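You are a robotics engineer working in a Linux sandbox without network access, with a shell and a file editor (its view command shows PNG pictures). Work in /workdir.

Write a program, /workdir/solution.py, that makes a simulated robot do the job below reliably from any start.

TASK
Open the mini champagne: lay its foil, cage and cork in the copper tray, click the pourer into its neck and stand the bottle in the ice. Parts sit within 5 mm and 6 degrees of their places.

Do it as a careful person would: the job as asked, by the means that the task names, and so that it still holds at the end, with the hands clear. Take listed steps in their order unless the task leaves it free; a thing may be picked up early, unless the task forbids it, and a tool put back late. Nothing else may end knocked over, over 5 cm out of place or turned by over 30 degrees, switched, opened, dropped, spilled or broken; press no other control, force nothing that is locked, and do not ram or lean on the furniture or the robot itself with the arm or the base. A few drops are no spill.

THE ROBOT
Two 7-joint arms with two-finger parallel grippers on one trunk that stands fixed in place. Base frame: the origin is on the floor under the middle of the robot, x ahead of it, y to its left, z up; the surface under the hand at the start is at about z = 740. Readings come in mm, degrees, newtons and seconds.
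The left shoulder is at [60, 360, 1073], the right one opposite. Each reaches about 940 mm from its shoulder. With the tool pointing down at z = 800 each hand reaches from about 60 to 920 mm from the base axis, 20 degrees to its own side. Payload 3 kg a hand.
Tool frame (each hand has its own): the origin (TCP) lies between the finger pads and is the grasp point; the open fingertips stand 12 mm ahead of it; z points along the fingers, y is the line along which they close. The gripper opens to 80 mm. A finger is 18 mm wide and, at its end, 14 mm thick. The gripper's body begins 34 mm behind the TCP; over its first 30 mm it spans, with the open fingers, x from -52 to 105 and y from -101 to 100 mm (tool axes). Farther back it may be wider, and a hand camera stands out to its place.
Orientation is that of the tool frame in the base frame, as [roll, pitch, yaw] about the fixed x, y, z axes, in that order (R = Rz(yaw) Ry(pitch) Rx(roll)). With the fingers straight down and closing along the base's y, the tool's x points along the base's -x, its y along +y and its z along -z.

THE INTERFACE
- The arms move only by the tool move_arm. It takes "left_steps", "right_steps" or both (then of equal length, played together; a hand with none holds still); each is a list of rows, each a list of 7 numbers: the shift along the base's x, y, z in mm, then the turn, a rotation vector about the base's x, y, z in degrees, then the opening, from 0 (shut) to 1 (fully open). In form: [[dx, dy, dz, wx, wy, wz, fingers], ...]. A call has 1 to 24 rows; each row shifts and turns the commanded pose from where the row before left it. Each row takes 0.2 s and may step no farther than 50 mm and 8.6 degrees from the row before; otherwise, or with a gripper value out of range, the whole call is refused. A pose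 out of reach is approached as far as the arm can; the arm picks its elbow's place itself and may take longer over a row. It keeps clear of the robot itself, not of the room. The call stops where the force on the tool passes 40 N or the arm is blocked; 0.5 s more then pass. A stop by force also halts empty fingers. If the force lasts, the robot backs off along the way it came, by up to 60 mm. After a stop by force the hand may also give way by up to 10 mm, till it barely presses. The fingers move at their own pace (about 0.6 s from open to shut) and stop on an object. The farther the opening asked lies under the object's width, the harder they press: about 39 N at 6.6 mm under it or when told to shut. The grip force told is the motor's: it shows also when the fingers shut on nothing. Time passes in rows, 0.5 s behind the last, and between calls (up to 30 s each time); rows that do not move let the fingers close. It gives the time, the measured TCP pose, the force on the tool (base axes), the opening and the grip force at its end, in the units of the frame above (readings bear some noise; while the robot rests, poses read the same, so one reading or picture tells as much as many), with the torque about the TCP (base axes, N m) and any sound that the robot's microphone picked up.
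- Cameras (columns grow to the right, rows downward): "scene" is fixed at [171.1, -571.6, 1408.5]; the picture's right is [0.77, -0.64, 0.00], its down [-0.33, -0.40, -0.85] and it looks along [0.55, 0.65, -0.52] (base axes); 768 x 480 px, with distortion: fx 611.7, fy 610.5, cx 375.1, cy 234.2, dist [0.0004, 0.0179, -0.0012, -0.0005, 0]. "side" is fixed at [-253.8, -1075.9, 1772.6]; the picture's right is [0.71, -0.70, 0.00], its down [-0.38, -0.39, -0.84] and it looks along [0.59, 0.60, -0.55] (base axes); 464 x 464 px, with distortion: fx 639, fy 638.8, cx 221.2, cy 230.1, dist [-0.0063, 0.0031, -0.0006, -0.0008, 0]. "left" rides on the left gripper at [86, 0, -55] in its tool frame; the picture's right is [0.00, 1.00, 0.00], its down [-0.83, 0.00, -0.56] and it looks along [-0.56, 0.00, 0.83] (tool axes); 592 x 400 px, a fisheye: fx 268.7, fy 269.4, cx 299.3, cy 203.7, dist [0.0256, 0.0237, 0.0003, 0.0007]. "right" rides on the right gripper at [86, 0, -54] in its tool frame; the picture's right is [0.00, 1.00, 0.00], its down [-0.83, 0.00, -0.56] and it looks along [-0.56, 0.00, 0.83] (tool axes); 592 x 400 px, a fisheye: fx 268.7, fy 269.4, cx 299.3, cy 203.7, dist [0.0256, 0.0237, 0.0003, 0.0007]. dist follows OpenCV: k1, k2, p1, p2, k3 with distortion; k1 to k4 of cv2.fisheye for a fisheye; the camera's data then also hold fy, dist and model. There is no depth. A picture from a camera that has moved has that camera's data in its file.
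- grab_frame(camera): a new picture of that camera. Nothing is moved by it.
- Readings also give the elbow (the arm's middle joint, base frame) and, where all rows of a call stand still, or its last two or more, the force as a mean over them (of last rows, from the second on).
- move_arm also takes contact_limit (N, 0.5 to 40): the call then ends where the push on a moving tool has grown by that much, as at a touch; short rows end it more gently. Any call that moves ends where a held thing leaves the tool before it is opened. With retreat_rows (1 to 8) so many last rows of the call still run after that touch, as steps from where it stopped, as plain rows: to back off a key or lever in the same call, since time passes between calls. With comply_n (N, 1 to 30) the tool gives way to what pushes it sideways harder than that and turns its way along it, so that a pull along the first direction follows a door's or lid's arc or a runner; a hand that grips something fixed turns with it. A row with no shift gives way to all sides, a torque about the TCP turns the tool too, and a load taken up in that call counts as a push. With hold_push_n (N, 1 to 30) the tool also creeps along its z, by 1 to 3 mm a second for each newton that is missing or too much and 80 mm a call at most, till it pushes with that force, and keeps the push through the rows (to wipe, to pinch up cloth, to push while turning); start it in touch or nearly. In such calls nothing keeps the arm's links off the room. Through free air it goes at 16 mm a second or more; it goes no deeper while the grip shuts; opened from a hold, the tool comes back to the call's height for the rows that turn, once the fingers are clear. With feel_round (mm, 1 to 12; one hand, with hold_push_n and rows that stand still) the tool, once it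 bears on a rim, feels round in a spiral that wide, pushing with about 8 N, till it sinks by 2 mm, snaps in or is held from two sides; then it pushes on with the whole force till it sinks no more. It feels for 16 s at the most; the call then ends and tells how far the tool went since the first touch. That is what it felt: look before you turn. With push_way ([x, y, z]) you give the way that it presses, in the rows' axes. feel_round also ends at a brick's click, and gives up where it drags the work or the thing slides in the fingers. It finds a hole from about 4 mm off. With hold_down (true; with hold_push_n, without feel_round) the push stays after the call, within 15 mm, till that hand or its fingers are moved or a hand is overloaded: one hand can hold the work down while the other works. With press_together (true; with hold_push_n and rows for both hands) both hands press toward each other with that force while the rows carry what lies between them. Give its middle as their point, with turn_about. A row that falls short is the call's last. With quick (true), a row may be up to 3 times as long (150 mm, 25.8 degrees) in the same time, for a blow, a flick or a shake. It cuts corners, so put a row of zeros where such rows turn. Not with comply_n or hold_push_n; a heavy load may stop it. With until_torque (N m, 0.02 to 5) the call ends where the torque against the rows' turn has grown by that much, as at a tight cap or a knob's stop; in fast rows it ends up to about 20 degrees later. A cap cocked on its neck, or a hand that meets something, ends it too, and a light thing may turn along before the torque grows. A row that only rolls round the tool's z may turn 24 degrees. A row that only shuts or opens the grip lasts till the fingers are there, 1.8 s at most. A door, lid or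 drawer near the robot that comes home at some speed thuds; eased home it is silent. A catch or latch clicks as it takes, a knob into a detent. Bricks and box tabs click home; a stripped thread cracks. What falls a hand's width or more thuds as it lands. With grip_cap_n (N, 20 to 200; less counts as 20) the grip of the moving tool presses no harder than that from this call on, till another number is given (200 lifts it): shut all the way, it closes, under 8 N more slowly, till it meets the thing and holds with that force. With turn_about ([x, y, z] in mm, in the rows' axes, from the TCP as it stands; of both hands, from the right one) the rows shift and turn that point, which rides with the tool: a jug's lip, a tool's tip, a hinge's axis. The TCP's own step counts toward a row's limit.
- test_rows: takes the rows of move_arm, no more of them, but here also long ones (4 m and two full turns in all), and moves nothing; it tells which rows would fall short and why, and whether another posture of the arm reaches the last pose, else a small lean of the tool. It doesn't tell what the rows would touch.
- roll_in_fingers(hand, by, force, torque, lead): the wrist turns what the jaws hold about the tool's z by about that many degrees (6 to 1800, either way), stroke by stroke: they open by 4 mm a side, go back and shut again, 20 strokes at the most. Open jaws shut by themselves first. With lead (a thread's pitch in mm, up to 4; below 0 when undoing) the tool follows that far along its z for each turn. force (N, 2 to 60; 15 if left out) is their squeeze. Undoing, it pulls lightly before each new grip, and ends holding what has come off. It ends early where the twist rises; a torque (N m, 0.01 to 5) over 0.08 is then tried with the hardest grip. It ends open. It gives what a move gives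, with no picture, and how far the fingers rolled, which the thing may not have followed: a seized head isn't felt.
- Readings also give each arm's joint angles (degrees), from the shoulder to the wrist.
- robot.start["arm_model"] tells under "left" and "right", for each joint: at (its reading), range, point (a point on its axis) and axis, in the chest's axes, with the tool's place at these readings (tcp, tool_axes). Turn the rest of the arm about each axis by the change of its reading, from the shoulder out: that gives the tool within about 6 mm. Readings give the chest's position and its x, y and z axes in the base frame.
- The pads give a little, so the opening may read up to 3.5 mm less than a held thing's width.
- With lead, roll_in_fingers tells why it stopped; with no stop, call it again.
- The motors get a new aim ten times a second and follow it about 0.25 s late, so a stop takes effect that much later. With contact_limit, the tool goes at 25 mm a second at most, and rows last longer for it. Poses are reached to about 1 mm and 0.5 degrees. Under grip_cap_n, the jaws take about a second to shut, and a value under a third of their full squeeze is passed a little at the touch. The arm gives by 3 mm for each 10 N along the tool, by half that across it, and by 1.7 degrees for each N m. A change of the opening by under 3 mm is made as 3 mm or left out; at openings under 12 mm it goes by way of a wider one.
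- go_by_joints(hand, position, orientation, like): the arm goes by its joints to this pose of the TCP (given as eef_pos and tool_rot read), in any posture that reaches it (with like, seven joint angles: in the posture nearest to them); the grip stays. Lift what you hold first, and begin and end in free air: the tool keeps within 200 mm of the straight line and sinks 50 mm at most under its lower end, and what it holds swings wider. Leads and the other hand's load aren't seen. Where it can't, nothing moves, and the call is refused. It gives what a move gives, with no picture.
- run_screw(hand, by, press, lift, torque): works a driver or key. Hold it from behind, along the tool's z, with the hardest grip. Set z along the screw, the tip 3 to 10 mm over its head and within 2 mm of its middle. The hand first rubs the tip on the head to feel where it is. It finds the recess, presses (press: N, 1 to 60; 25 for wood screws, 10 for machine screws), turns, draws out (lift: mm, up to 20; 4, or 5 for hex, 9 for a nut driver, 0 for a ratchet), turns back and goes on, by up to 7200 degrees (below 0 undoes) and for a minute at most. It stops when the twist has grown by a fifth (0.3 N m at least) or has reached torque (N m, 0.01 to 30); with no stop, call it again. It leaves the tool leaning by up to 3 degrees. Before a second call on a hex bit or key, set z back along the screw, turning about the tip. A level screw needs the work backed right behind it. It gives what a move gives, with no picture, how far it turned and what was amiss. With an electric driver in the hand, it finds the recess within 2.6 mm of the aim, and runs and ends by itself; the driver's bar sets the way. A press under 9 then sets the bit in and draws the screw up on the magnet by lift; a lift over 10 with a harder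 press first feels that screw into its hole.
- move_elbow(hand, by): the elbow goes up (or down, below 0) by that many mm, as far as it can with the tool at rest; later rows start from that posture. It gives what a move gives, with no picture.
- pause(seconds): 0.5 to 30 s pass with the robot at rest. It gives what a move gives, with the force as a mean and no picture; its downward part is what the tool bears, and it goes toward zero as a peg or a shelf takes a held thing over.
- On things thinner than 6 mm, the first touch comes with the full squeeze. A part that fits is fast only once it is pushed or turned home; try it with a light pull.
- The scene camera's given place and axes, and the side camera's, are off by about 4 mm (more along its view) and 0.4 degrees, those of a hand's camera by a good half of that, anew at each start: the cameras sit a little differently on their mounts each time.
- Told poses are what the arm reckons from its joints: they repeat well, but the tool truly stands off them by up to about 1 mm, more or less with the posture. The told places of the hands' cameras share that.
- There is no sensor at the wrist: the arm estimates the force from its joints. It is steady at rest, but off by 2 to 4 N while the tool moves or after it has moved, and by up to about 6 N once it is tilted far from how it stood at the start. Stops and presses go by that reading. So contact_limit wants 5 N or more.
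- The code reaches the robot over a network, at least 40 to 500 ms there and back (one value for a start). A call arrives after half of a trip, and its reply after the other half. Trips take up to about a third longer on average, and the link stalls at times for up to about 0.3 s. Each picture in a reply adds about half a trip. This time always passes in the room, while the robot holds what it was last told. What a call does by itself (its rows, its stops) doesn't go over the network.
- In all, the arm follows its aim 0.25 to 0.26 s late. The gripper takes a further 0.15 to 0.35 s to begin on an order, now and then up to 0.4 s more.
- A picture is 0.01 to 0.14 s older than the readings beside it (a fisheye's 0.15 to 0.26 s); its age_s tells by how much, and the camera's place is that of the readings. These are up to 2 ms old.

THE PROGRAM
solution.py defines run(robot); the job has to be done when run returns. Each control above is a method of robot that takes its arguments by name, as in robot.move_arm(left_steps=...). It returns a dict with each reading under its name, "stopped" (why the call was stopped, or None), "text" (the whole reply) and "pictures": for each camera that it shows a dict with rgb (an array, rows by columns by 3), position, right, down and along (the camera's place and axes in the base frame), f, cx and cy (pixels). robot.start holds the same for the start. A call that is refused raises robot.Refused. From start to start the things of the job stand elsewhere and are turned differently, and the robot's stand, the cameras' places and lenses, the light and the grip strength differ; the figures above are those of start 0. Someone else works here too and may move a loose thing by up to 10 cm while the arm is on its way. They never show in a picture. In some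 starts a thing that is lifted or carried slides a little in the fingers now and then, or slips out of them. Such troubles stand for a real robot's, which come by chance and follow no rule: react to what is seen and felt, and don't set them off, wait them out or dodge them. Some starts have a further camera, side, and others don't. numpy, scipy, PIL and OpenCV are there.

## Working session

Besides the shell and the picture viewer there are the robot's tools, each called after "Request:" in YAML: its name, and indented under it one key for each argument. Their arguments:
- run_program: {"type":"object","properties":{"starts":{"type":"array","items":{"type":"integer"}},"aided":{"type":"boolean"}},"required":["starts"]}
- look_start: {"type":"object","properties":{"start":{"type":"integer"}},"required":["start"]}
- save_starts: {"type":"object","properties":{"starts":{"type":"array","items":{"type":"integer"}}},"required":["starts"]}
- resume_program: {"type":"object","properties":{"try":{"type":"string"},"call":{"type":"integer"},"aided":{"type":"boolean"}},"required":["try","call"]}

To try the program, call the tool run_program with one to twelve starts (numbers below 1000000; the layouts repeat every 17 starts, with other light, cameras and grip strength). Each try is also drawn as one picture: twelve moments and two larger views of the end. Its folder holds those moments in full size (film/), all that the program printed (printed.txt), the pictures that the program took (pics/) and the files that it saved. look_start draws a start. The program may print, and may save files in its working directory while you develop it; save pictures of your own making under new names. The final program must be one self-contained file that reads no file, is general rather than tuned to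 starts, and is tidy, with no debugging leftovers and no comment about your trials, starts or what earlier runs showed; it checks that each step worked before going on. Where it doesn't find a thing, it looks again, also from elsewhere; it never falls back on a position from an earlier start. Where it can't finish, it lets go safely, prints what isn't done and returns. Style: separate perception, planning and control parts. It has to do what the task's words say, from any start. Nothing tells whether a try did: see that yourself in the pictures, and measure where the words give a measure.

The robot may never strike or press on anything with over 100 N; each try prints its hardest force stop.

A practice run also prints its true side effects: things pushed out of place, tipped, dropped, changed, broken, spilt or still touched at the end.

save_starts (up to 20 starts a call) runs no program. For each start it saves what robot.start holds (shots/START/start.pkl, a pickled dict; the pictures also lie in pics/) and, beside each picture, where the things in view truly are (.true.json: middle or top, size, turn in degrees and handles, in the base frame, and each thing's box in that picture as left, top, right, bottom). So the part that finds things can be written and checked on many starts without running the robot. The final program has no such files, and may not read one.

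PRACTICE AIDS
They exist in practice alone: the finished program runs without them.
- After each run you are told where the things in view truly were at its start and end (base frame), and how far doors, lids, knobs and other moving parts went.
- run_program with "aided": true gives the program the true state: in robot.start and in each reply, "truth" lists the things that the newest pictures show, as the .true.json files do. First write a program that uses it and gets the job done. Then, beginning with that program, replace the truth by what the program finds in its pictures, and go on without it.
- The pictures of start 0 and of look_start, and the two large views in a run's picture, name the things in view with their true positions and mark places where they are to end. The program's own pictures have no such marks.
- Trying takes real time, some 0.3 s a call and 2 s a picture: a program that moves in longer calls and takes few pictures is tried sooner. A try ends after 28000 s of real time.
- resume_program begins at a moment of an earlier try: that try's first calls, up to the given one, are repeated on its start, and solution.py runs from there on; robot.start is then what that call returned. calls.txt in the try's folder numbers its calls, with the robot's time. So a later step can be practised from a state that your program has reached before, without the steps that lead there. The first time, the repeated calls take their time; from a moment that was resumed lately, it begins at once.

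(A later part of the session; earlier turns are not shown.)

```bash
cd /workdir; sed -n 1,340p src/c_see.py
```

```text
# ======================================================================================
# Perception
# ======================================================================================

PAINTS = ('copper', 'cork', 'gold', 'foil', 'ice', 'glass', 'dark', 'light', 'busy', 'label', 'level')
METALS = ('copper', 'gold', 'foil')     # their brightness changes sharply at every crease
LENS_FIELD = 60.0       # half the angle of the lens's picture circle
RING = towards(np.arange(0.0, 360.0, 7.5))
HEADINGS = np.arange(0.0, 360.0, 10.0)
CELL = 10.0
AREA_X, AREA_Y = np.arange(150, 1100, CELL), np.arange(-700, 550, CELL)
AREA = lattice(AREA_X, AREA_Y, [TABLE])      # the part of the table's plane that the arms could reach


def ramp(value, zero, one):
    return np.clip((value - zero) / (one - zero), 0, 1)


def blurred(image, sigma):
    return cv2.GaussianBlur(image, (0, 0), sigma)


def sampled(image, pixels):
    return cv2.remap(image, pixels.astype(np.float32), None, cv2.INTER_LINEAR, borderMode=cv2.BORDER_REPLICATE)


def sort_colours(image):
    """How well each pixel of a white-balanced picture matches each paint."""
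    hue, saturation, value = cv2.split(cv2.cvtColor(blurred(image, 0.7), cv2.COLOR_RGB2HSV))

    def tint(middle, width, least):
        return ramp(np.abs(wrap(hue - middle)), 1.25 * width, 0.75 * width) * ramp(saturation, 0.6 * least, 1.2 * least)

    level = np.log(value + 0.02)
    dark = ramp(level, np.log(0.45), np.log(0.17))
    busy = ramp(blurred(np.abs(level - blurred(level, 2)), 4), 0.012, 0.035)
    label = tint(38, 16, 0.12) * ramp(saturation, 0.45, 0.35) * (1 - dark)
    cork = tint(28, 7, 0.32)
    gold = np.maximum(tint(44, 9, 0.3), 0.5 * cork)     # where gold mirrors copper it looks like cork
    foil = np.maximum(gold, tint(31, 11, 0.36))
    glass = np.maximum(tint(120, 45, 0.09), 0.7 * dark)
    return np.dstack([tint(11, 10, 0.24), cork, gold, foil, tint(208, 18, 0.1) * (1 - dark), glass, dark,
                      ramp(level, np.log(0.35), np.log(0.9)), busy, label, level / 2]).astype(np.float32)


class View:
    """A picture from a hand's fisheye camera. `blockers` are the solids that may hide things in it."""

    def __init__(self, picture, mount_error=Pose(), blockers=()):
        axes = np.array([picture[key] for key in ('right', 'down', 'along')], float).T
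        self.pose = Pose(picture['position'], Rotation.from_matrix(axes).as_matrix()) @ mount_error
        self.eye = self.pose.at
        self.focal = np.array([picture['f'], picture['fy']])
        self.centre = np.array([picture['cx'], picture['cy']])
        self.angles = np.linspace(0, np.pi, 1000)
        self.spans = self.angles * np.polyval([*picture['dist'][3::-1], 1], np.minimum(self.angles, 1.3) ** 2)
        image = np.asarray(picture['rgb'], np.float32) / 255
        self.size = np.array(image.shape[1::-1])
        middling = image[::4, ::4][np.abs(image[::4, ::4].mean(-1) - 0.55) < 0.33]
        self.image = image / np.median(middling / middling.mean(-1, keepdims=True), axis=0)
        self.paints = sort_colours(self.image)
        # One ray for each block of 4 x 4 pixels, and how far the camera sees along it.
        blocks = (np.dstack(np.meshgrid(*[np.arange(1.5, n + 1, 4) for n in self.size], indexing='ij')) - self.centre) / self.focal
        angle = np.interp(np.linalg.norm(blocks, axis=-1, keepdims=True), self.spans, self.angles)
        self.rays = np.dstack([unit(blocks) * np.sin(angle), np.cos(angle)]) @ self.pose.axes.T
        self.sight = np.where(np.degrees(angle[..., 0]) < LENS_FIELD, np.inf, 0)
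        self.sight = self.behind(blockers).sight

    def behind(self, solids, blank=False):
        """This view with more solids in the way; with `blank`, their pixels show nothing at any distance."""
        view = copy(self)
        view.sight = self.sight.copy()
        for solid in solids:
            way, size = solid.pose.at - self.eye, np.linalg.norm(solid.half) + solid.pad
            aimed = (self.rays @ way > np.sqrt(max(way @ way - size * size, 0))) | (way @ way < size * size)
            entry = solid.entry(self.eye, self.rays[aimed])
            view.sight[aimed] = np.minimum(view.sight[aimed], np.where(blank & np.isfinite(entry), 0, entry))
        return view

    def project(self, points):
        local = self.pose.local(points)
        off = np.hypot(local[..., 0], local[..., 1]) + 1e-9
        span = np.interp(np.arctan2(off, local[..., 2]), self.angles, self.spans)
        return local[..., :2] * (span / off)[..., None] * self.focal + self.centre

    def index(self, pixels):
        return np.moveaxis(np.clip(np.rint(pixels), 0, self.size - 1).astype(int), -1, 0)

    def shows(self, points, pixels):
        u, v = self.index(pixels)
        inside = (np.minimum(u, v) > 2) & (u < self.size[0] - 3) & (v < self.size[1] - 3)
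        return inside & (np.linalg.norm(points - self.eye, axis=-1) < self.sight[u // 4, v // 4])

    def paint(self, pixels, paints):
        u, v = self.index(pixels)
        return self.paints[v, u, paints]

    def read(self, points, paints):
        """The match with the paints at these points (zero if hidden), and which points are in sight."""
        pixels = self.project(points)
        shown = self.shows(points, pixels)
        return self.paint(pixels, paints) * shown, shown


class Appearance:
    """What a thing looks like.

    `probes` gives points that should show their paint (marked 1) and points that should not (0);
    `outline` gives points on its edges, with the edge's direction, the outward direction and the paint.
    """

    def match(self, poses, views):
        """From 0 to 1: how well the views show the thing at each of these poses."""
        sums = np.zeros((2, len(poses), 2))
        for view in views:
            points, paints, wanted = self.probes(poses, view.eye)
            sums += np.array(view.read(points, paints)) @ np.stack([wanted / wanted.sum(), (1 - wanted) / (1 - wanted).sum()], 1)
        inside, outside = (sums[0] / np.maximum(sums[1], (0.5, 0.2))).T
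        return inside - outside

    def share_shown(self, pose, view):
        points, paints, wanted = self.probes(pose[None], view.eye)
        return view.read(points, paints)[1][0, wanted > 0].mean()

    def search(self, poses, views, step, swing=0.0):
        """The best matching pose near any of the given ones, and its match."""
        poses = poses[np.argsort(-self.match(poses, views))[:12]]
        moves = lattice((0, -1, 1), (0, -1, 1), (0, -1, 1) if swing else (0,))
        for scale in (0.6, 0.4, 0.25, 0.15):
            pivots = poses.place(self.pivot[None])
            near = Pose(pivots + moves * (step, step, 0) * scale, about(UP, moves[:, 2] * swing * scale))
            near = near @ poses[:, None].shifted(-pivots)
            values = self.match(near.flat(), views).reshape(len(poses), -1)
            poses = near[np.arange(len(poses)), values.argmax(1)]
        return poses[values.max(1).argmax()], values.max()

    def fit(self, pose, views, spread, frame=np.eye(3), blurs=(5, 2.5, 1.2, 0.8)):
        """The pose whose outline lies on the edges in the views, and the share of it that found an edge.

        `spread` tells how far the pose may be off, in shifts along and turns about the axes of `frame`.
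        """
        pivot = pose.place(self.pivot[None])[0]
        stiffness, change = np.asarray(spread, float) ** -2, np.zeros(6)

        def posed(by):
            return Pose(pivot + by[..., :3] @ frame.T, turn(by[..., 3:] @ frame.T)) @ pose.shifted(-pivot)

        for blur in blurs:
            offsets = np.arange(-3 * blur - 4, 3 * blur + 4.1, 0.5)
            variants = posed(change + np.vstack([np.zeros(6), 0.1 * np.eye(6)]))
            slopes, strength, extent, crease = map(np.concatenate, zip(*[self.edges(variants, view, offsets, blur) for view in views]))
            step = np.zeros(6)
            for _ in range(12):
                weights = strength * np.exp(-0.5 * ((offsets - (slopes @ step)[:, None]) / blur) ** 2)
                mass = weights.sum(1)
                trust, aim = extent * mass / (mass + 0.6), weights @ offsets / (mass + 1e-9)
                pull = slopes.T * trust / (blur * blur * max(len(mass) / 60, 1))
                step = np.linalg.solve(pull @ slopes + np.diag(stiffness), pull @ aim - stiffness * change)
            change += step
        return posed(change), extent @ (mass > 0.3) / max(extent @ (1 - 0.55 * crease), 15)    # creases often do not show

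    def edges(self, variants, view, offsets, blur):
        """For each outline point: how the variants move it, the edge strength across it, its length in the picture, and whether it is a crease."""
        points, along, outward, paints = self.outline(variants[0], view.eye)
        places = variants[0].place(points)
        pixels = view.project(places)
        shown = view.shows(places, pixels)
        if not shown.any():
            return np.zeros((0, 6)), np.zeros((0, len(offsets))), np.zeros(0), np.zeros(0)
        points, along, outward, paints, pixels = (a[shown] for a in (points, along, outward, paints, pixels))
        ahead, aside = (view.project(variants[0].place(points + 0.2 * way)) - pixels for way in (along, outward))
        across = unit(ahead)[:, ::-1] * (1, -1)
        across *= np.sign(np.sum(across * aside, 1, keepdims=True))
        slopes = np.sum((view.project(variants[1:].place(points)) - pixels) * across, -1).T / 0.1
        profile = pixels[:, None] + offsets[:, None] * across[:, None]
        contrast = np.linalg.norm(gaussian_filter1d(sampled(view.image, profile), max(1.4, blur / 1.5), axis=1, order=1), axis=2)
        inner, outer = (view.paint(profile + side * across[:, None], paints[:, None]) for side in (-2.2, 2.2))
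        crease = paints == PAINTS.index('level')
        strength = contrast * ramp(np.where(crease[:, None], np.abs(inner - outer), inner - outer), 0.05, 0.45)
        extent = np.linalg.norm(ahead, axis=1) * np.linalg.norm(places[shown] - view.eye, axis=1) / (0.2 * view.focal[0])
        return slopes, (strength / (strength.max(1, keepdims=True) + 0.005)) ** 2, np.minimum(extent, 1), crease


def spread_over(weights, count):
    """Flat indices of so many cells of a grid, spread over it as the weights say."""
    rows = np.cumsum(weights.sum(1) + 1e-9)
    rows = np.searchsorted(rows / rows[-1], (np.arange(count) + 0.5) / count)
    columns = np.cumsum(weights[rows] + 1e-9, axis=1)
    shares = (np.arange(1, count + 1) * 0.618) % 1
    return rows * weights.shape[1] + np.argmax(columns > shares[:, None] * columns[:, -1:], axis=1)


class RoundAppearance(Appearance):
    """A turned shape."""
    INSIDE, OUTSIDE = 48, 30

    def __init__(self, shape):
        self.shape, self.pivot = shape, UP * shape.length / 2
        self.paints = np.array([PAINTS.index(paint) if paint else -1 for paint in shape.paints])

    def paint_at(self, heights):
        return self.paints[np.searchsorted(self.shape.heights, heights, 'right') - 1]

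    def solid_at(self, points, margin=0.0):
        radii = np.interp(points[..., 2], self.shape.heights, self.shape.radii, 0, 0)
        return (self.paint_at(points[..., 2]) >= 0) & (level_distance(points, 0) < radii - margin)

    @cache
    def marks_from(self, slant, distance):
        """Points on the shape and just beside it, with their paints, as seen from this far off its axis."""
        cell, reach = max(1.0, self.shape.length / 80), self.shape.length / 2 + self.shape.radius
        grid = [np.arange(-half, half, cell) for half in (1.2 * reach, 1.5 * self.shape.radius + 6, reach)]
        points = lattice(*grid).reshape(*map(len, grid), 3)[:, :, ::-1]
        points[..., :2] *= 1 - points[..., 2:] / distance
        points = points @ about(EY, slant).T + self.pivot
        solid = self.solid_at(points)
        covered = solid.any(-1)
        beyond, nearest = distance_transform_edt(~covered, return_indices=True)
        depth = solid.argmax(-1)[tuple(nearest)]
        marks = np.take_along_axis(points, depth[..., None, None], 2)[:, :, 0]
        paints = self.paint_at(marks[tuple(nearest)][..., 2])
        # Shiny surfaces, and glass most of all, show their own colour only where they face the camera.
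        facing = 1 / np.hypot(1, np.hypot(*np.gradient(blurred(depth.astype(float), 1))))
        telling = facing * np.where(np.isin(paints, [PAINTS.index('glass'), PAINTS.index('dark')]), 0.4, 1)
        zones = ((telling * (distance_transform_edt(covered) * cell > 2.5), self.INSIDE),
                 (np.abs(beyond * cell - 4.5) < cell, self.OUTSIDE))
        chosen = np.concatenate([spread_over(weights, count) for weights, count in zones])
        return marks.reshape(-1, 3)[chosen], paints.ravel()[chosen]

    def probes(self, poses, eye):
        sight = eye - poses.place(self.pivot[None])[:, 0]
        side = unit(np.cross(poses.z, sight))
        facing = Pose(poses.at, np.stack([np.cross(side, poses.z), side, poses.z], -1))
        slants = 10 * np.rint(angle_between(poses.z, unit(sight)) / 10)
        lengths = np.clip(np.rint(2 * np.linalg.norm(sight, axis=1) / self.shape.length) / 2, 1, 3)
        kinds, kind = np.unique(np.stack([slants, lengths * self.shape.length], 1), axis=0, return_inverse=True)
        marks, paints = map(np.array, zip(*[self.marks_from(*each) for each in kinds]))
        return facing.place(marks[kind]), paints[kind], np.repeat([1.0, 0.0], (self.INSIDE, self.OUTSIDE))

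    def outline(self, pose, eye):
        eye, shape = pose.local(eye), self.shape
        heights = np.concatenate([[0], shape.heights, [shape.length]])
        radii = np.concatenate([[0], shape.radii, [0]])
        paints = np.concatenate([self.paints[:1], self.paints[:-1], self.paints[-2:-1]])
        out, up = unit(np.stack([np.diff(heights), -np.diff(radii)], 1)).T
        limit = (out * radii[:-1] + up * (heights[:-1] - eye[2]))
        facing = np.outer(out, RING @ eye) > limit[:, None]
        edges = []
        for i in np.flatnonzero(paints >= 0):
            ends = [(radii[j], heights[j]) for j in (i, i + 1)]
            slant = np.subtract(*ends[::-1])
            if abs(limit[i]) < out[i] * np.hypot(*eye[:2]):
                spread = np.degrees(np.arccos(limit[i] / (out[i] * np.hypot(*eye[:2]))))
                count = int(np.linalg.norm(slant) // 2) + 1
                for way in towards(bearing(eye) + np.array([-spread, spread])):
                    for radius, height in ends[0] + np.outer((np.arange(count) + 0.5) / count, slant):
                        edges.append((way * radius + UP * height, unit(way * slant[0] + UP * slant[1]), way * out[i] + UP * up[i], paints[i]))
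            for (radius, height), other, sign in zip(ends, (i - 1, i + 1), (-1, 1)):
                if radius:
                    away, border = unit(sign * slant), ~facing[other] | (paints[other] != paints[i])
                    creased = sign > 0 and out[i] * up[other] - up[i] * out[other] > 0.22 and PAINTS[paints[i]] in METALS
                    for k in np.flatnonzero(facing[i] & (border | creased))[::2 if radius < 16 else 1]:
                        paint = paints[i] if border[k] else PAINTS.index('level')
                        edges.append((RING[k] * radius + UP * height, np.cross(UP, RING[k]), RING[k] * away[0] + UP * away[1], paint))
        points, along, outward, paints = map(np.array, zip(*edges))
        sights = unit(eye - points) * np.linspace(2, 1.2 * shape.length, 40)[:, None, None]
        behind = points + 1.5 * outward - sights
        merging = self.solid_at(behind) & (self.paint_at(behind[..., 2]) == paints)
        keep = ~(self.solid_at(points + sights, 0.3) | merging).any(0)
        # At its rim, glass mirrors what is behind it, and so looks slimmer than it is.
        points[(paints == PAINTS.index('glass')) & (level_distance(points, 0) > 22) & (points[:, 2] > 3), :2] *= 0.92
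        return points[keep], along[keep], outward[keep], paints[keep]


def edge(start, end, outward, paint, spacing):
    """Rows of point, direction, outward direction and paint along a straight edge."""
    start, end = np.array(start, float), np.array(end, float)
    count = max(int(np.linalg.norm(end - start) / spacing), 1)
    return [(start + (end - start) * (i + 0.5) / count, unit(end - start), np.array(outward, float), PAINTS.index(paint))
            for i in range(count)]


class EdgedAppearance(Appearance):
    """A thing whose edges are the same from wherever it is seen."""

    def __init__(self, edges, pivot, margin, extra=()):
        self.edges_, self.pivot = tuple(map(np.array, zip(*edges))), np.array(pivot, float)
        self.marks = [(point + side * margin * outward, paint, side < 0)
                      for point, _, outward, paint in edges[::3] for side in (-1, 1)] + list(extra)

    def probes(self, poses, eye):
        points, paints, wanted = map(np.array, zip(*self.marks))
        return poses.place(points), paints, 1.0 * wanted

    def outline(self, pose, eye):
        return self.edges_


def pad_appearance(mount):
    """The dark pads of the fully open fingers, in the tool's frame."""
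    edges = []
    for side in (1, -1):
        for start, end, outward in (((8.8, 42, 9.9), (8.8, 48.6, 9.9), UP), ((8.8, 49.6, 8.9), (8.8, 49.6, -3.6), EY),
                                    ((6.8, 48.6, -5.2), (-7.8, 48.6, -5.2), EY), ((-8.8, 47.6, -5.2), (-8.8, 41.5, -5.2), -UP)):
            edges += edge(*np.array([start, end, outward]) * (1, side, 1), 'dark', 0.8)
    return EdgedAppearance(edges, mount, 1.0)


def calibrate_camera(picture, tool):
    """How a hand's camera sits off its told place, from where it sees the hand's own pads."""
    view = View(picture)
    pads = pad_appearance(tool.local(view.eye))
    guesses = tool @ Pose(lattice(*[np.arange(-10.0, 10.1)] * 3))
    points, _, outward, _ = pads.edges_
    inner, outer = (sampled(view.image, view.project(guesses.place(points + side * outward))).mean(-1) + 0.02 for side in (-0.9, 0.9))
    best = ramp(np.log(outer / inner), 0.05, 0.4).sum(1).argmax()
    seen, _ = pads.fit(guesses[best], [view], (3, 3, 3, 0.2, 0.2, 0.2), tool.axes, (2, 1.2, 0.8))
    return view.pose.inverse() @ tool @ seen.inverse() @ view.pose


class TrayAppearance(Appearance):
    """The tray's rim and the bucket's lip: of each, the outer and the inner side's section (outward, up)."""
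    pivot = np.array([TRAY.bucket_x, 0, 0])
    rim = [(-2.4, 2), (0.2, 17.5), (0.1, 20.3)], [(-3, 19.5), (-7.8, 4.5)]
    lip = [(62.8, 96.4)], [(59.4, 96)]

    def __init__(self):
        corners = np.repeat(np.array([(1, 1), (-1, 1), (-1, -1), (1, -1)]) * (TRAY.half - TRAY.corner), 4, axis=0)
        angles = (np.arange(4)[:, None] * 90 + np.arange(0, 91, 30)).ravel()
        track = [(*corner, 0, angle) for corner, angle in zip(corners, angles)]
        for a, b, angle in zip(corners[3::4], np.roll(corners, -4, 0)[::4], angles[3::4]):
            track += [(*point, 0, angle) for point in np.linspace(a, b, int(np.linalg.norm(b - a) / 7))[1:-1]]
        self.normals = towards(np.array(track)[:, 3])
        self.track = np.array(track)[:, :3] + TRAY.corner * self.normals
        marks = {('ice', 1): self.pivot + 46 * RING[::4] + 88 * UP, ('ice', 0): self.pivot + 74 * RING[::6] + 96 * UP,
                 ('dark', 1): lattice((30, 70, 110), (-52, 0, 52), (TRAY.floor,)),
                 ('copper', 1): (self.track - 2 * self.normals + 12 * UP)[::4],
                 ('dark', 0): (self.track + 20 * self.normals)[1::8], ('copper', 0): (self.track + 12 * self.normals + 9 * UP)[::8]}
        self.marks = [(point, PAINTS.index(paint), wanted) for (paint, wanted), points in marks.items() for point in points]
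```

```bash
cd /workdir; sed -n 340,660p src/c_see.py
```

```text
    probes = EdgedAppearance.probes

    def outline(self, pose, eye):
        eye, edges = pose.local(eye), []
        bucket = drum(59, 0, TRAY.bucket_top, x=TRAY.bucket_x)
        for track, normals, widening, sections in ((self.track, self.normals, np.sign(self.normals.round(3)), self.rim),
                                                   (self.pivot, RING, RING, self.lip)):
            for section, sign in zip(map(np.array, sections), (1, -1)):
                points = track + section[:, :1, None] * widening + section[:, 1:, None] * UP
                lean = sign * np.sum((points - eye) * normals, -1) / (eye[2] - points[..., 2])
                points = points[lean.argmax(0), np.arange(len(normals))]
                hidden = bucket.entry(eye, unit(points - eye)) < np.linalg.norm(points - eye, axis=1)
                keep = ~hidden if sections is self.rim else lean[0] > -0.2
                edges.append((points[keep], np.cross(UP, normals)[keep], sign * normals[keep], np.zeros(keep.sum(), int)))
        return tuple(map(np.concatenate, zip(*edges)))

    def guesses(self, views):
        ice = sum(view.read(AREA[:, None] + 46 * RING[::4] + 88 * UP, PAINTS.index('ice'))[0].sum(1) for view in views)
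        return (Pose(AREA[np.argsort(-ice)[:30], None], about(UP, HEADINGS)) @ Pose(-self.pivot)).flat()


def leaflet_appearance():
    """The leaflet's light, printed face against the table; the origin is under its lower edge."""
    half, slope = LEAFLET.half_width, LEAFLET.slope
    edges = edge((-half, 0, 3), (half, 0, 3), -slope, 'light', 7)
    for side in (-half, half):
        edges += edge((side, 0, 3), side * EX + 3 * UP + 150 * slope, np.sign(side) * EX, 'light', 7)
    face = [(x * EX + up * slope, PAINTS.index('busy'), 1) for x, up in lattice(np.linspace(-170, 170, 6), (50, 130, 210))]
    return EdgedAppearance(edges, (0, 0, 0), 11, face)


@cache
def appearance_of(shape):
    return TrayAppearance() if shape is TRAY else leaflet_appearance() if shape is LEAFLET else RoundAppearance(shape)


def plain_surface(view, seeds):
    """For each point of AREA: 1 if the view shows the plain surface that the seeds lie on, -1 if not, 0 if hidden."""
    level = np.log(blurred(view.image, 1.2) + 0.02)
    plain = (np.hypot(*np.gradient(level.mean(2))) < 0.02) & (np.ptp(level, axis=2) < 0.16)
    _, patches = cv2.connectedComponents(cv2.erode(plain.astype(np.uint8), np.ones((3, 3))), connectivity=4)
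    points = np.vstack([seeds, AREA])
    pixels = view.project(points)
    shown, (u, v) = view.shows(points, pixels), view.index(pixels)
    patch, level = patches[v, u] * shown, level[v, u].mean(-1)
    sown = np.flatnonzero(patch[:len(seeds)])
    if len(sown) < 8:
        return np.zeros(len(AREA))
    unusual = np.abs(level - np.median(level[sown]))
    same = np.isin(patch, patch[sown][unusual[sown] < 0.15]) & (unusual < 0.45)
    return np.where(same, 1, -1 * shown)[len(seeds):]


def label_evidence(pose, view):
    """For each degree round the bottle: above zero where the view shows the label, below where it shows glass."""
    normals = towards(np.arange(360.0))
    points = pose.place((BOTTLE.radius * normals[:, None] + np.outer(LABEL_HEIGHTS, UP)).reshape(-1, 3))
    label, shown = (a.reshape(360, -1) for a in view.read(points, PAINTS.index('label')))
    eye = pose.local(view.eye)
    facing = normals @ unit(eye * (1, 1, 0)) - BOTTLE.radius / np.hypot(*eye[:2])
    face_on = 0.05 * ramp(facing, 0.25, 0.6) + ramp(facing, 0.6, 0.9) ** 2
    side_on = ramp(angle_between(unit(eye - UP * np.mean(LABEL_HEIGHTS)), UP), 22, 45)
    return face_on * side_on * ramp(np.linalg.norm(eye), 120, 300) * np.mean(2 * label - shown, 1)


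def wire_match(view, poses, points, along):
    """For each pose: how many of the points lie on a thin grey line that runs `along`."""
    places = poses.place(points)
    pixels = view.project(places)
    across = unit(view.project(poses.place(points + 0.5 * along)) - pixels)[..., ::-1] * (1, -1)
    red, _, blue = cv2.split(np.log(blurred(view.image, 0.7) + 0.05))
    cues = np.dstack([blue, -0.5 * blue, blue - red])       # lighter, darker or greyer than what is behind it
    on, left, right = (sampled(cues, pixels + side * across) for side in (0, -2.5, 2.5))
    ridge = np.maximum(on - np.maximum(left, right), 0).max(-1)
    return np.sum(np.tanh(ridge / 0.14) * view.shows(places, pixels), 1)


def cage_twist(pose, view):
    """By how much a cage in the fingers is turned about its axis from this pose. Its two rings tell where its legs are to be sought."""
    around, crown, twists = np.cross(UP, RING), Pose(34.5 * UP), np.arange(-40.0, 40.1)
    ways = np.stack([unit(np.cross(pose.z, view.eye - pose.at)), pose.z])
    poses = pose.shifted(lattice(np.arange(-2, 2.1, 0.25), np.arange(-12, 5, 0.4)) @ ways)
    pose = poses[wire_match(view, poses, 10.5 * RING + crown.at, around).argmax()]
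    view = view.behind([drum(14, 24, 35).moved(pose)])
    poses = pose @ crown @ Pose(axes=turn(lattice(*[np.arange(-12, 12.1, 0.75)] * 2, [0]))) @ crown.inverse()
    pose = poses[wire_match(view, poses, 15.2 * RING + 0.7 * UP, around).argmax()]
    legs = 15.2 * towards(np.arange(45.0, 360, 90))[:, None] + np.outer(np.linspace(3, 29, 20), UP)
    matches = wire_match(view, pose @ Pose(axes=about(UP, twists)), legs.reshape(-1, 3), UP)
    return twists[np.argmax(gaussian_filter1d(matches, 1) - 0.2 * np.abs(twists))]


def foil_righted(pose, view):
    """The pose of a standing foil, turned over if the view tells so: its inside has a dark speck, its top has none."""
    top = FOIL.middle(pose) + UP * FOIL.length / 2
    patch = top + lattice(*[np.linspace(-16, 16, 65)] * 2, [0]).reshape(65, 65, 3)
    pixels, face, slant = view.project(patch), level_distance(patch, top) < 11, angle_between(unit(view.eye - top), UP)
    level = blurred(np.log(sampled(view.image, pixels).mean(-1) + 0.02), 1)
    speck = cv2.morphologyEx(level, cv2.MORPH_BLACKHAT, cv2.getStructuringElement(cv2.MORPH_ELLIPSE, (11, 11)))[face].max()
    wrong = slant < 28 and speck > 0.6 if pose.z[2] > 0 else slant < 12 and speck < 0.35
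    if wrong and view.shows(patch, pixels)[face].all():
        return pose @ Pose(UP * FOIL.length, HEAD_DOWN)
    return pose


def cork_is_bare(pose, view):
    """Whether the top of the seated cork shows, and not the cap of the cage."""
    face = pose.place(np.concatenate([radius * RING[::4] for radius in (3, 6, 8)]) + CORK.length * UP)
    cork, gold = (view.read(face, PAINTS.index(paint))[0] for paint in ('cork', 'gold'))
    return np.mean(cork - gold) > 0.1


def resting_poses(shape, middles, ground):
    """The ways in which a loose part may rest with its middle over these points: a stack for each way."""
    lying = about(UP, HEADINGS[::2]) @ about(EY, 90)
    return [shape.resting(middles[:, None], axes, ground[:, None]).flat() for axes in (np.eye(3)[None], HEAD_DOWN[None], lying)]


class Scene:
    """What is known of the things and of the table."""
    FOUND = 0.45    # the least match at which a thing counts as seen

    def __init__(self):
        self.poses = {}     # of the things that stand by themselves
        self.bases = {FOIL: BOTTLE, CAGE: BOTTLE, CORK: BOTTLE, POURER: STAND}
        self.sightings = {}
        self.label = np.zeros(360)
        self.bare = np.zeros(len(AREA))

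    def whole(self, thing):
        return self.bases.get(thing, thing)

    def pose(self, thing):
        base = self.whole(thing)
        return self.poses[base] @ Pose(UP * SEATS.get((thing, base), 0))

    def shape(self, thing):
        return dressed(thing, tuple(part for part, base in self.bases.items() if base is thing))

    def frames(self):
        """The frames in which goals are given. That of the bottle does not turn with its label."""
        return {thing: pose @ Pose(axes=about(UP, -pose.yaw * (thing is BOTTLE))) for thing, pose in self.poses.items()}

    def solids(self, *without):
        things = [t for t in (*self.poses, *self.bases) if self.whole(t) in self.poses and not {t, self.whole(t)} & {*without}]
        return [solid.moved(self.pose(thing)) for thing in things for solid in thing.solids]

    def put(self, thing, pose):
        """Notes that a thing has come to stand somewhere else."""
        self.take(thing)
        self.poses[thing] = pose

    def take(self, thing):
        self.label *= 0.1 if thing is BOTTLE else 1
        self.sightings.pop(self.whole(thing), None)
        self.bases.pop(thing, None)
        self.poses.pop(thing, None)

    def seat(self, part, base):
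        self.take(part)
        self.bases[part] = base

    def settled(self, shape, pose):
        """The pose at which a thing comes to rest that is let go at this one."""
        if shape in (TRAY, LEAFLET, STAND):
            return Pose((*pose.at[:2], TABLE), about(UP, pose.yaw))
        tilt, tilts = angle_between(pose.z, UP), np.array((0, 180, *shape.tilts))
        rest = tilts[np.argmin(np.abs(tilts - tilt) + 15 * (tilts % 180 == 0))]
        centre = shape.middle(pose) if rest % 180 else pose.at + pose.z * shape.length * (rest > 0)
        return shape.resting(centre, about(unit(np.cross(UP, pose.z)), rest - tilt) @ pose.axes, self.ground(centre[None])[0])

    def misplacement(self, thing):
        """How far the farther end of a thing is from its place. The tray is measured in the same views, so that their errors cancel."""
        tray, ends = self.poses[TRAY], np.outer((0, thing.length), UP)
        views = [view for view in self.sightings.get(thing, []) if self.in_sight(TRAY, view)]
        if views:
            tray = self.refine(TRAY, tray, self.past_others(TRAY, views))[0]
        offsets = tray.local(self.pose(thing).place(ends)) - IN_TRAY[thing].place(ends)
        return np.linalg.norm(offsets * (1, 1, 0.3), axis=1).max()

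    def label_is_clear(self):
        """Whether an edge of the label has been seen squarely, so that the bottle's turn is well known."""
        beside = np.arange(4, 14)
        return max(min(self.label[edge - side * beside].mean(), -self.label[edge + side * beside].mean())
                   for edge, side in zip(LABEL_EDGES, (-1, 1))) > 0.2

    def ground(self, points):
        """The height of what a part would rest on at these points."""
        local = self.poses[TRAY].local(points)
        in_tray = np.all(np.abs(local[:, :2]) < TRAY.half, axis=1)
        off = level_distance(local, (TRAY.bucket_x, 0, 0))
        return TABLE + np.select([off < TRAY.well_radius - 8, off < TRAY.bucket_radius - 8, in_tray], [TRAY.well_floor, TRAY.ice, TRAY.floor])

    def table(self):
        """Where in AREA the table is known to be, as a grid."""
        table = binary_closing(self.bare.reshape(len(AREA_X), -1) > 0)
        shadowed = TRAY.solids[1].moved(self.poses[TRAY]).distance(AREA) < 60
        return table | (binary_fill_holes(table) & shadowed.reshape(table.shape))

    def room(self, without):
        """For each point of AREA: how far it is from the table's edge and from anything else on the table."""
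        room = distance_transform_edt(self.table()).ravel() * CELL
        for solid in self.solids(without):
            room = np.minimum(room, solid.distance(AREA + 10 * UP))
        return room

    def clutter_distance(self):
        """For each point of AREA: how far it is from whatever stands behind the bare part of the table."""
        table = self.table()
        return distance_transform_edt(table | ~np.maximum.accumulate(table, axis=0)).ravel() * CELL

    def map_table(self, view):
        tray = appearance_of(TRAY)
        seeds = self.poses[TRAY].place(tray.track + 30 * tray.normals)
        self.bare += plain_surface(view.behind(self.solids()), seeds)
        for thing, pose in self.poses.items():
            footprint = np.min([solid.distance(pose.local(AREA)) for solid in thing.solids], axis=0)
            self.bare[footprint < 18] = 1

    def share_shown(self, thing, view, step=np.zeros(3)):
        """How much of a thing the view shows, or would show after the camera has made this step."""
        return appearance_of(self.shape(thing)).share_shown(self.poses[thing].shifted(-step), view)

    def past_others(self, thing, views):
        return [view.behind(self.solids(thing)) for view in views]

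    def in_sight(self, thing, view):
        return self.share_shown(thing, *self.past_others(thing, [view])) > 0.5

    def refine(self, thing, pose, views):
        if thing in (TRAY, LEAFLET):
            spread = (4, 4, 0.7, 0.1, 0.1, 2)
        elif thing in (BOTTLE, STAND):
            spread = (4, 4, 0.7, 0.4, 0.4, 0.001)
        else:
            spread = (4, 4, 0.7, 0.5, 0.5, 0.001) if abs(pose.z[2]) > 0.7 else (4, 4, 0.7, 0.001, 8, 8)
        frame = np.eye(3) if abs(pose.z[2]) > 0.7 else about(UP, bearing(pose.z))
        return appearance_of(self.shape(thing)).fit(pose, views, spread, frame)

    def search_near(self, thing, views):
        """The pose close to its known one at which a thing best matches the views, and that match."""
        known = self.settled(thing, self.poses[thing])
        swing = 4 if thing in (TRAY, LEAFLET) else 20 if abs(known.z[2]) < 0.7 else 0
        return appearance_of(self.shape(thing)).search(known.shifted(lattice(*[(0, -5, 5, -10, 10)] * 2, [0])), views, 5, swing)

    def confirm(self, thing, view):
        """Measures a thing at about its known place. False if it is not there."""
        known, clear = self.settled(thing, self.poses[thing]), self.past_others(thing, [view])
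        pose, match = self.search_near(thing, clear)
        if match < self.FOUND:
            return False
        pose, _ = self.refine(thing, pose, clear)
        earlier = self.sightings.get(thing, [])[-2:] if pose.near(known, 5, 12) else []
        if earlier:
            pose, _ = self.refine(thing, known, self.past_others(thing, earlier) + clear)
        self.note(thing, pose, earlier + [view])
        return True

    def note(self, thing, pose, views):
        known = self.poses.get(thing)
        moved = known is None or not pose.near(known, 12, 6)
        if thing is TRAY and known is not None and moved:
            for other in [t for t in IN_TRAY if t in self.poses and self.ground(self.poses[t].at[None])[0] > TABLE]:
                self.put(other, pose @ known.inverse() @ self.poses[other])
        if thing is BOTTLE:
            fresh = self.past_others(thing, views if moved else views[-1:])
            self.label = self.label * (0.02 if moved else 1) + sum(label_evidence(pose, view) for view in fresh)
            stripe = ramp(np.abs(wrap(np.arange(360) - np.mean(LABEL_EDGES))) - np.ptp(LABEL_EDGES) / 2, 2, -2)
            score = np.array([self.label @ np.roll(stripe, shift) + 1e-6 * (shift == 0) for shift in range(360)])
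            best = towards(np.arange(360.0)[score > score.max() - 0.002 * np.ptp(score)])
            shift = int(np.rint(bearing(best.sum(0))))
            pose, self.label = pose @ Pose(axes=about(UP, shift)), np.roll(self.label, -shift)
        else:
            pose = self.settled(thing, pose)
        if thing is FOIL and abs(pose.z[2]) > 0.7:
            pose = foil_righted(pose, *self.past_others(thing, views[-1:]))
        self.poses[thing], self.sightings[thing] = pose, views

    def guesses(self, thing, views):
        """Poses from which to search for a thing: a stack for each way that it may rest, with the turn to try round them."""
        if thing is TRAY:
            return [(appearance_of(TRAY).guesses(views), 10)]
        if thing is LEAFLET:
            around = AREA[::2][np.abs(level_distance(AREA[::2], self.poses[TRAY].at) - 205) < 125]
            around = around[np.rint(around[:, 0] / CELL) % 2 == 0]
            facing = bearing(around - self.poses[TRAY].at)[:, None] - 90 + np.arange(-60, 61, 8)
            return [(Pose(around[:, None], about(UP, facing)).flat(), 8)]
        if thing not in SMALL:
            return [(Pose(AREA), 0)]
        on_table = distance_transform_edt(~binary_fill_holes(self.table())).ravel() * CELL < 60
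        middles = (AREA[on_table, None] + lattice(*[(0, CELL / 2)] * 2, [0])).reshape(-1, 3)
        ground = self.ground(middles)
        probes = middles[:, None] + (ground[:, None] - TABLE + np.array([14, 30]))[..., None] * UP
        likely = np.argsort(-sum(view.read(probes, PAINTS.index(thing.paints[-1]))[0].max(1) for view in views))[:600]
        return list(zip(resting_poses(thing, middles[likely], ground[likely]), (0, 0, 20)))

    def find(self, thing, views):
        """Looks for a thing anywhere in the views. False if it is not seen; a small one has to be seen from two places."""
        appearance = appearance_of(self.shape(thing))
        clear = self.past_others(thing, [view.behind(self.solids(thing, TRAY), blank=True) for view in views])
        rough = [(*appearance.search(guesses, clear, 22 if thing is LEAFLET else CELL, swing), 0.0)
                 for guesses, swing in self.guesses(thing, clear)]
        if thing in SMALL and thing in self.poses:
            rough.append((*self.search_near(thing, clear), 0.25))
        found = []
        for pose, _, credit in [way for way in rough if way[1] > self.FOUND]:
            pose, support = self.refine(thing, pose, clear)
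            match = appearance.match(pose[None], clear)[0]
            witnesses = sum(appearance.match(pose[None], [view])[0] > self.FOUND for view in clear)
            if support > 0.4 and (thing not in SMALL or (witnesses > 1 and support > 0.5 and match > 0.6)):
                found.append((support + match + credit, pose))
        if found:
            self.note(thing, max(found, key=lambda way: way[0])[1], views)
        return bool(found)
```

```bash
cd /workdir; cat src/f_job.py
```

```text
# ======================================================================================
# The job
# ======================================================================================

MOST_MOVES = 10     # for one thing, with all regrips and second tries
WELL_PLACED, STILL_PLACED, IN_THE_WELL = 3.2, 4.2, 12.0     # the well in the ice centres the bottle by itself
SURVEY_POINTS = np.array([(x, y, TABLE) for x, y in ((650, 0), (400, -50), (650, -300), (650, 220), (850, -100), (400, -330), (400, 200))])
ASLANT = unit(RING + 1.7 * UP)
SIDESTEPS = 130 * towards(np.arange(0.0, 360.0, 45.0))
PARKED = Pose((540, -390, 1080), hand_frame(35, 0))


def persevere(step, tries=3):
    """Runs a step, again after a setback."""
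    for _ in range(tries - 1):
        try:
            return step()
        except Setback as setback:
            print(f'Trying again, since {setback}.')
    return step()


class Job:
    """The left hand holds the bottle; the right hand fetches and places everything."""

    def __init__(self, robot):
        self.rig, self.scene = Rig(robot), Scene()
        self.left, self.right = Hand(self.rig, 'left'), Hand(self.rig, 'right')
        self.slips = Counter()

    def steps(self):
        return [('find the bottle, the pourer and the tray', self.survey),
                ('bring the tray within reach', self.draw_tray_near),
                ('take hold of the bottle', self.hold_bottle),
                ('lay the foil in the tray', lambda: self.lay(FOIL)),
                ('lay the cage in the tray', lambda: self.lay(CAGE)),
                ('lay the cork in the tray', lambda: self.lay(CORK)),
                ('click the pourer into the neck', self.fit_pourer),
                ('put right what has been moved in the tray', self.review_parts),
                ('stand the bottle in the ice', self.chill_bottle),
                ('see that the pourer still holds', self.secure_pourer),
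                ('see that the parts are in place', self.check_tray),
                ('move the hands clear', self.park)]

    # Getting about

    def other(self, hand):
        return self.right if hand is self.left else self.left

    def planner(self, hand, *without):
        return Planner(hand.arm, self.scene.solids(*without) + self.other(hand).solids(), self.scene.frames())

    def spots(self, hand, thing):
        return staging_spots(self.scene, thing, hand.tool.at if hand.load else self.scene.pose(thing).at,
                             hand.arm.shoulder, self.planner(hand, thing).solids)

    def travel(self, hand, posture):
        try:
            for leg in self.planner(hand).journey(hand.joints, posture, hand.opening):
                if isinstance(leg, list):
                    hand.move(leg)
                else:
                    hand.swing(leg)
        except (NoWay, Setback) as trouble:
            hand.arm.shunned.append(posture)
            with suppress(Setback):
                self.withdraw(hand)
            raise Setback(trouble) from trouble

    def park(self):
        self.travel(self.right, self.right.arm.solve(PARKED[None])[0][0])

    def withdraw(self, hand):
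        hand.move(self.planner(hand).retreat(hand.joints, hand.opening))

    # Looking

    def look(self, hand):
        return hand.look().behind(self.other(hand).solids() + (hand.load.solids(hand.tool) if hand.load else []))

    def spot(self, thing, view):
        """Whether the view shows the thing at its known place or, if it is large enough to tell, anywhere else."""
        if thing in self.scene.poses and self.scene.confirm(thing, view):
            return True
        return thing not in SMALL and self.scene.find(thing, [view])

    def search(self, thing, focus=None, fronts=UP[None]):
        """Looks for a thing from one place after another, first round where it was last seen. Returns the view that shows it."""
        outlooks, views = [(point, 450, UP[None]) for point in SURVEY_POINTS], []
        if thing in self.scene.poses:
            focus = self.scene.poses[thing].at + 30 * UP if focus is None else focus
            outlooks[:0] = [(focus, 230, ASLANT) if thing in SMALL else (focus, 300, fronts)] * 3
        for target, distance, fronts in outlooks:
            try:
                self.travel(self.right, self.planner(self.right).lookout(target, distance, [view.eye for view in views], fronts))
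            except (NoWay, Setback):
                continue
            views.append(self.look(self.right))
            found = self.scene.find(thing, views[-4:]) if thing in SMALL else self.spot(thing, views[-1])
            if TRAY in self.scene.poses:
                self.scene.map_table(views[-1])
            if found:
                return views[-1]
        raise NoWay(f'the {thing.name} is nowhere to be seen')

    def locate(self, thing, view):
        if not self.spot(thing, view):
            self.search(thing)

    def look_down_on(self, thing):
        """Looks at a thing from straight above, which tells best which end is up."""
        with suppress(Setback):
            self.travel(self.right, self.planner(self.right).lookout(self.scene.pose(thing).at, 230, [], UP[None]))
        self.locate(thing, self.look(self.right))

    def is_placed(self, thing):
        """Whether a thing that was just seen is in its place. In doubt, it is looked at from other sides."""
        sure, limit = (IN_THE_WELL, IN_THE_WELL) if thing is BOTTLE else (WELL_PLACED, STILL_PLACED)
        if self.scene.misplacement(thing) < sure:
            return True
        self.search(thing)
        return self.scene.misplacement(thing) < limit

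    def read_label(self):
        """Looks squarely at an edge of the bottle's label, which tells how the bottle and its cage are turned."""
        for _ in range(3):
            if not self.scene.label_is_clear():
                self.search(BOTTLE, fronts=towards(self.scene.pose(BOTTLE).yaw + np.array(LABEL_EDGES)))

    def survey(self):
        for hand in (self.left, self.right):
            hand.calibrate()
        views = [self.look(self.left), self.look(self.right)]
        self.park()
        views.append(self.look(self.right))
        for thing in (TRAY, LEAFLET, STAND, BOTTLE):
            if not self.scene.find(thing, views):
                self.search(thing)
        for view in views:
            self.scene.map_table(view)

    # Picking and placing

    def approach(self, hand, thing, plan):
        """Brings the hand before a thing, and returns the transfer that `plan` makes for where it is seen from there."""
        for _ in range(4):
            transfer, expected = plan(), self.scene.pose(thing)
            if transfer is None:
                raise NoWay(f'there is no way to take the {thing.name}')
            hand.open(transfer.load.grip.opening)
            self.travel(hand, transfer.posture)
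            self.locate(self.scene.whole(thing), self.look(hand))
            pick = self.scene.pose(thing) @ transfer.load.held.inverse()
            if self.scene.pose(thing).near(expected, 5, 8) and hand.tool.near(backed(pick, transfer.load.grip.standoff), 25, 12):
                return replace(transfer, pick=pick)
        raise Setback(f'the {thing.name} is not where it was seen before')

    def pick_up(self, hand, thing, transfer):
        load, grip = replace(transfer.load, base=self.scene.bases.get(thing)), transfer.load.grip
        waiting = backed(transfer.pick, grip.standoff)
        hand.settle(waiting)
        if hand.feel_to(transfer.pick):
            hand.move_to(waiting, 12)
            raise Setback(f'the fingers met something on their way to the {thing.name}')
        width = grip.width(load.shape, load.height)
        if load.base or not grip.light:
            hand.set_fingers(0, grip_cap_n=grip.squeezes[min(self.slips[thing], len(grip.squeezes) - 1)])
        else:
            hand.grip_lightly(width)
        there = hand.holding and fits_between(width, hand.width)
        if there and not self.pull_off(hand, load, width):
            self.slips[thing] += 1
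            hand.leave(grip)
            raise Setback(f'the {thing.name} did not come along with the fingers')
        hand.load = load
        self.scene.take(thing)
        if not there:
            hand.set_fingers(grip.opening)
            raise Setback(f'the {thing.name} is not between the fingers')
        if thing is FOIL and load.base and self.rig.sounds.count('pop') > 1 and self.cage_is_gone(hand):
            hand.feel_to(transfer.pick.shifted(3 * UP), 3)
            hand.leave(grip)
            self.scene.seat(FOIL, BOTTLE)
            raise Setback('the cage came along inside the foil')

    def cage_is_gone(self, hand):
        """Looks past the lifted foil at the top of the bottle."""
        start = hand.tool
        aside = -40 * unit(start.axes @ CAMERA.at * (1, 1, 0))
        for path in self.planner(hand).sidesteps(hand.joints, start, hand.load, [aside]):
            hand.move(path)
        view = self.look(hand)
        hand.move_to(start)
        return cork_is_bare(self.scene.pose(CORK), view)

    def pull_off(self, hand, load, width):
        """Lifts a thing off its seat. One that would be crushed is let drop back once it is loose, and is taken again lightly."""
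        pick = hand.tool
        if load.base and load.grip.light:
            if not hand.loosen():
                return False
            hand.set_fingers(load.grip.opening)
            hand.move_to(pick, 5)
            hand.grip_lightly(width)
        return hand.lift(pick.shifted(load.grip.lift * UP))

    def watch(self, hand, thing):
        """Looks at a thing past the load: from where the hand is, or else from a little aside."""
        start, view = hand.tool, self.look(hand)
        steps = sorted(SIDESTEPS, key=lambda step: -self.scene.share_shown(thing, view, step))
        missed = False
        for path in chain([[]], islice(self.planner(hand).sidesteps(hand.joints, start, hand.load, steps), 3)):
            if path:
                hand.move(path)
                view = self.look(hand)
                hand.move_to(start)
            if self.scene.in_sight(thing, view):
                if self.spot(thing, view):
                    return
                missed = True
        if missed:
            raise Setback(f'the {thing.name} is not to be seen')

    def check_load(self, hand):
        """Feels how the load sits in the fingers. A cage may also have rolled in them, which its wires show."""
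        if not hand.holding:
            raise Setback(f'the {hand.load.shape.name} has slipped out of the fingers')
        hand.load = load = hand.load.slid(hand.width)
        if load.shape is CAGE:
            twist = cage_twist(hand.tool @ load.held, hand.look())
            hand.load = replace(load, held=load.held @ Pose(axes=about(UP, twist)))

    def carry(self, hand, goal):
        """Brings the load to above its goal, and returns the tool's pose for letting it go."""
        for _ in range(4):
            place, path = self.planner(hand).delivery(hand.joints, hand.tool, hand.load, goal)
            hand.move(path)
            if goal.anchor:
                self.watch(hand, goal.anchor)
            self.check_load(hand)
            release = self.scene.frames().get(goal.anchor, Pose()) @ place @ hand.load.held.inverse()
            if hand.tool.near(release.shifted(goal.rise * UP), 6, 3.5):
                hand.settle(release.shifted(goal.rise * UP))
                return release
        raise Setback(f'the {hand.load.shape.name} does not come to rest above its place')

    def carry_towards(self, hand, thing, aim, goal):
        """Carries the load to its aim or, if there is no way there, to the table. Returns which, and the pose for letting it go."""
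        with suppress(NoWay):
            return aim, self.carry(hand, aim)
        load, spots = hand.load, self.spots(hand, thing)
        for stop in stopovers(self.planner(hand), load.shape, hand.tool @ load.held, load.grip, goal, spots):
            with suppress(NoWay):
                return stop, self.carry(hand, stop)
        stop = rest_goal(load.shape, spots)
        return stop, self.carry(hand, stop)

    def let_go(self, hand, thing):
        load = hand.load
        self.scene.put(thing, self.scene.settled(load.shape, hand.tool @ load.held))
        hand.leave(load.grip)

    def put_down(self, hand, thing, release):
        hand.set_down(release)
        self.let_go(hand, thing)
        self.locate(thing, self.look(hand))

    def recover(self, hand, thing):
        """After a setback: lifts a load that is still held clear, or looks for one that is lost."""
        if hand.holding:
            hand.feel_to(hand.tool.shifted(15 * UP))
        elif hand.load:
            base = hand.load.base
            self.let_go(hand, thing)
            try:
                self.locate(thing, self.look(hand))
                if thing in PARTS:
                    self.look_down_on(thing)
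            except NoWay:
                if not base:
                    raise
                self.scene.seat(thing, base)    # it may have fallen back; the next grip will tell

    def handle(self, hand, thing, goals, plan, finish):
        """Takes a thing to its goal, with regrips and second tries, until `finish` reports that it is in place."""
        hops = 0
        for _ in range(MOST_MOVES):
            try:
                if not hand.load:
                    goal = goals(hops)
                    transfer = self.approach(hand, thing, lambda: plan(goal))
                    aim = transfer.goal
                    self.pick_up(hand, thing, transfer)
                aim, release = self.carry_towards(hand, thing, aim, goal)
                hops += 1
                if aim is not goal:
                    self.put_down(hand, thing, release)
                elif finish(release):
                    return
            except Setback as setback:
                print(f'Trying again, since {setback}.')
                self.recover(hand, thing)
        raise NoWay(f'the {thing.name} does not get to its place')

    def fetch(self, thing, goals, finish):
        def plan(goal):
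            if thing in (CAGE, BOTTLE) and self.scene.whole(thing) is BOTTLE:
                self.read_label()
            return plan_transfer(self.planner(self.right, thing), self.scene.shape(thing), self.scene.pose(thing),
                                 GRIPS[thing], goal, self.spots(self.right, thing))

        self.handle(self.right, thing, goals, plan, finish)

    def slide_tray(self, transfer, place):
        """Slides the tray over the table by its bucket."""
        hand, held = self.right, transfer.load.held
        hand.settle(backed(transfer.pick, 40))
        if not hand.feel_to(transfer.pick):
            hand.set_fingers(0, grip_cap_n=WALL_GRIP.squeezes[0])
        if hand.holding:
            hand.follow(sweep(hand.tool, place @ held.inverse(), shift=4, angle=2))
            self.scene.put(TRAY, self.scene.settled(TRAY, hand.tool @ held))
        hand.leave(WALL_GRIP)
        self.locate(TRAY, self.look(hand))

    # The steps

    def draw_tray_near(self):
        hand, scene = self.right, self.scene
        place = tray_in_reach(scene, hand.arm)
        for _ in range(4):
            expected = scene.pose(TRAY)
            if place is None or expected.near(place, 4, 3):
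                break
            transfer = self.approach(hand, TRAY, lambda: self.planner(hand, TRAY).tow(scene.pose(TRAY), place))
            if scene.pose(TRAY).near(expected, 12, 6):
                self.slide_tray(transfer, place)
            else:
                place = tray_in_reach(scene, hand.arm)
        self.park()

    def hold_bottle(self):
        hand = self.left

        def plan(goal):
            return self.planner(hand, BOTTLE).transfer(self.scene.shape(BOTTLE), self.scene.pose(BOTTLE), BODY_GRIP, goal)

        def finish(release):
            if hand.set_down(release) > 3 or hand.load.height > BODY_GRIP.spots[0][0] + 5:      # it has slid in the fingers
                self.let_go(hand, BOTTLE)
                return False
            for opening in (hand.width + 6, 0):     # lets it settle flat on the table
                hand.set_fingers(opening)
            self.check_load(hand)
            self.scene.put(BOTTLE, self.scene.settled(BOTTLE, hand.tool @ hand.load.held))
            return True

        self.handle(hand, BOTTLE, lambda _: work_goal(self.scene, self.right.arm.shoulder), plan, finish)

    def lay(self, thing):
        def finish(release):
            self.put_down(self.right, thing, release)
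            return self.is_placed(thing)

        try:
            self.fetch(thing, lambda hops: tray_goal(thing, keep_yaw=thing in (CAGE, BOTTLE) and hops < 4), finish)
        except NoWay:
            if thing is BOTTLE or thing not in self.scene.poses:    # a part that lies somewhere does not hold up the rest
                raise

    def fit_pourer(self):
        def finish(release):
            short = self.right.lower(release.shifted(2 * UP))
            if short > SLIDE or (short > 12 and not self.right.feel_round()):
                raise Setback('the pourer did not find the neck')
            if not self.right.press_home():
                raise Setback('the pourer did not click')
            self.let_go(self.right, POURER)
            self.scene.seat(POURER, BOTTLE)
            return True

        self.fetch(POURER, lambda _: NECK_GOAL, finish)

    def secure_pourer(self):
        if self.rig.sounds.rfind('pop') > self.rig.sounds.rfind('snap'):
            self.fit_pourer()

    def review_parts(self):
        """Puts right the parts that are not in their places, and returns those that still are not."""
        for tries_left in (2, 1, 0):
            view = self.search(TRAY, (self.scene.pose(TRAY) @ IN_TRAY[FOIL]).at)
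            for part in PARTS:
                self.locate(part, view)
            astray = [part for part in PARTS if not self.is_placed(part)]
            if not (astray and tries_left):
                return astray
            for part in astray:
                self.lay(part)

    def check_tray(self):
        if astray := self.review_parts():
            raise NoWay(f'these are not in their places: {", ".join(part.name for part in astray)}')

    def chill_bottle(self):
        if self.left.load:
            self.let_go(self.left, BOTTLE)
            self.withdraw(self.left)
        self.lay(BOTTLE)

    def give_up(self):
        """Stands whatever is held on the table, and moves the hands clear."""
        for hand in (self.right, self.left):
            with suppress(NoWay, Setback):
                if hand.holding and hand is self.right:
                    hand.set_down(self.carry(hand, rest_goal(hand.load.shape, self.spots(hand, hand.load.shape))))
            with suppress(NoWay, Setback):
                if hand.holding:
                    hand.feel_to(hand.tool.shifted(UP * (TABLE - hand.tool.at[2])), 2)
                    hand.leave(hand.load.grip)
                self.withdraw(hand)


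def run(robot):
    job = Job(robot)
    steps = job.steps()
    for index, (_, step) in enumerate(steps):
        try:
            persevere(step)
        except (NoWay, Setback) as trouble:
            job.give_up()
            print(f'Stopped, since {trouble}. Not done: {"; ".join(name for name, _ in steps[index:])}.')
            return
    print('The job is done.')
```

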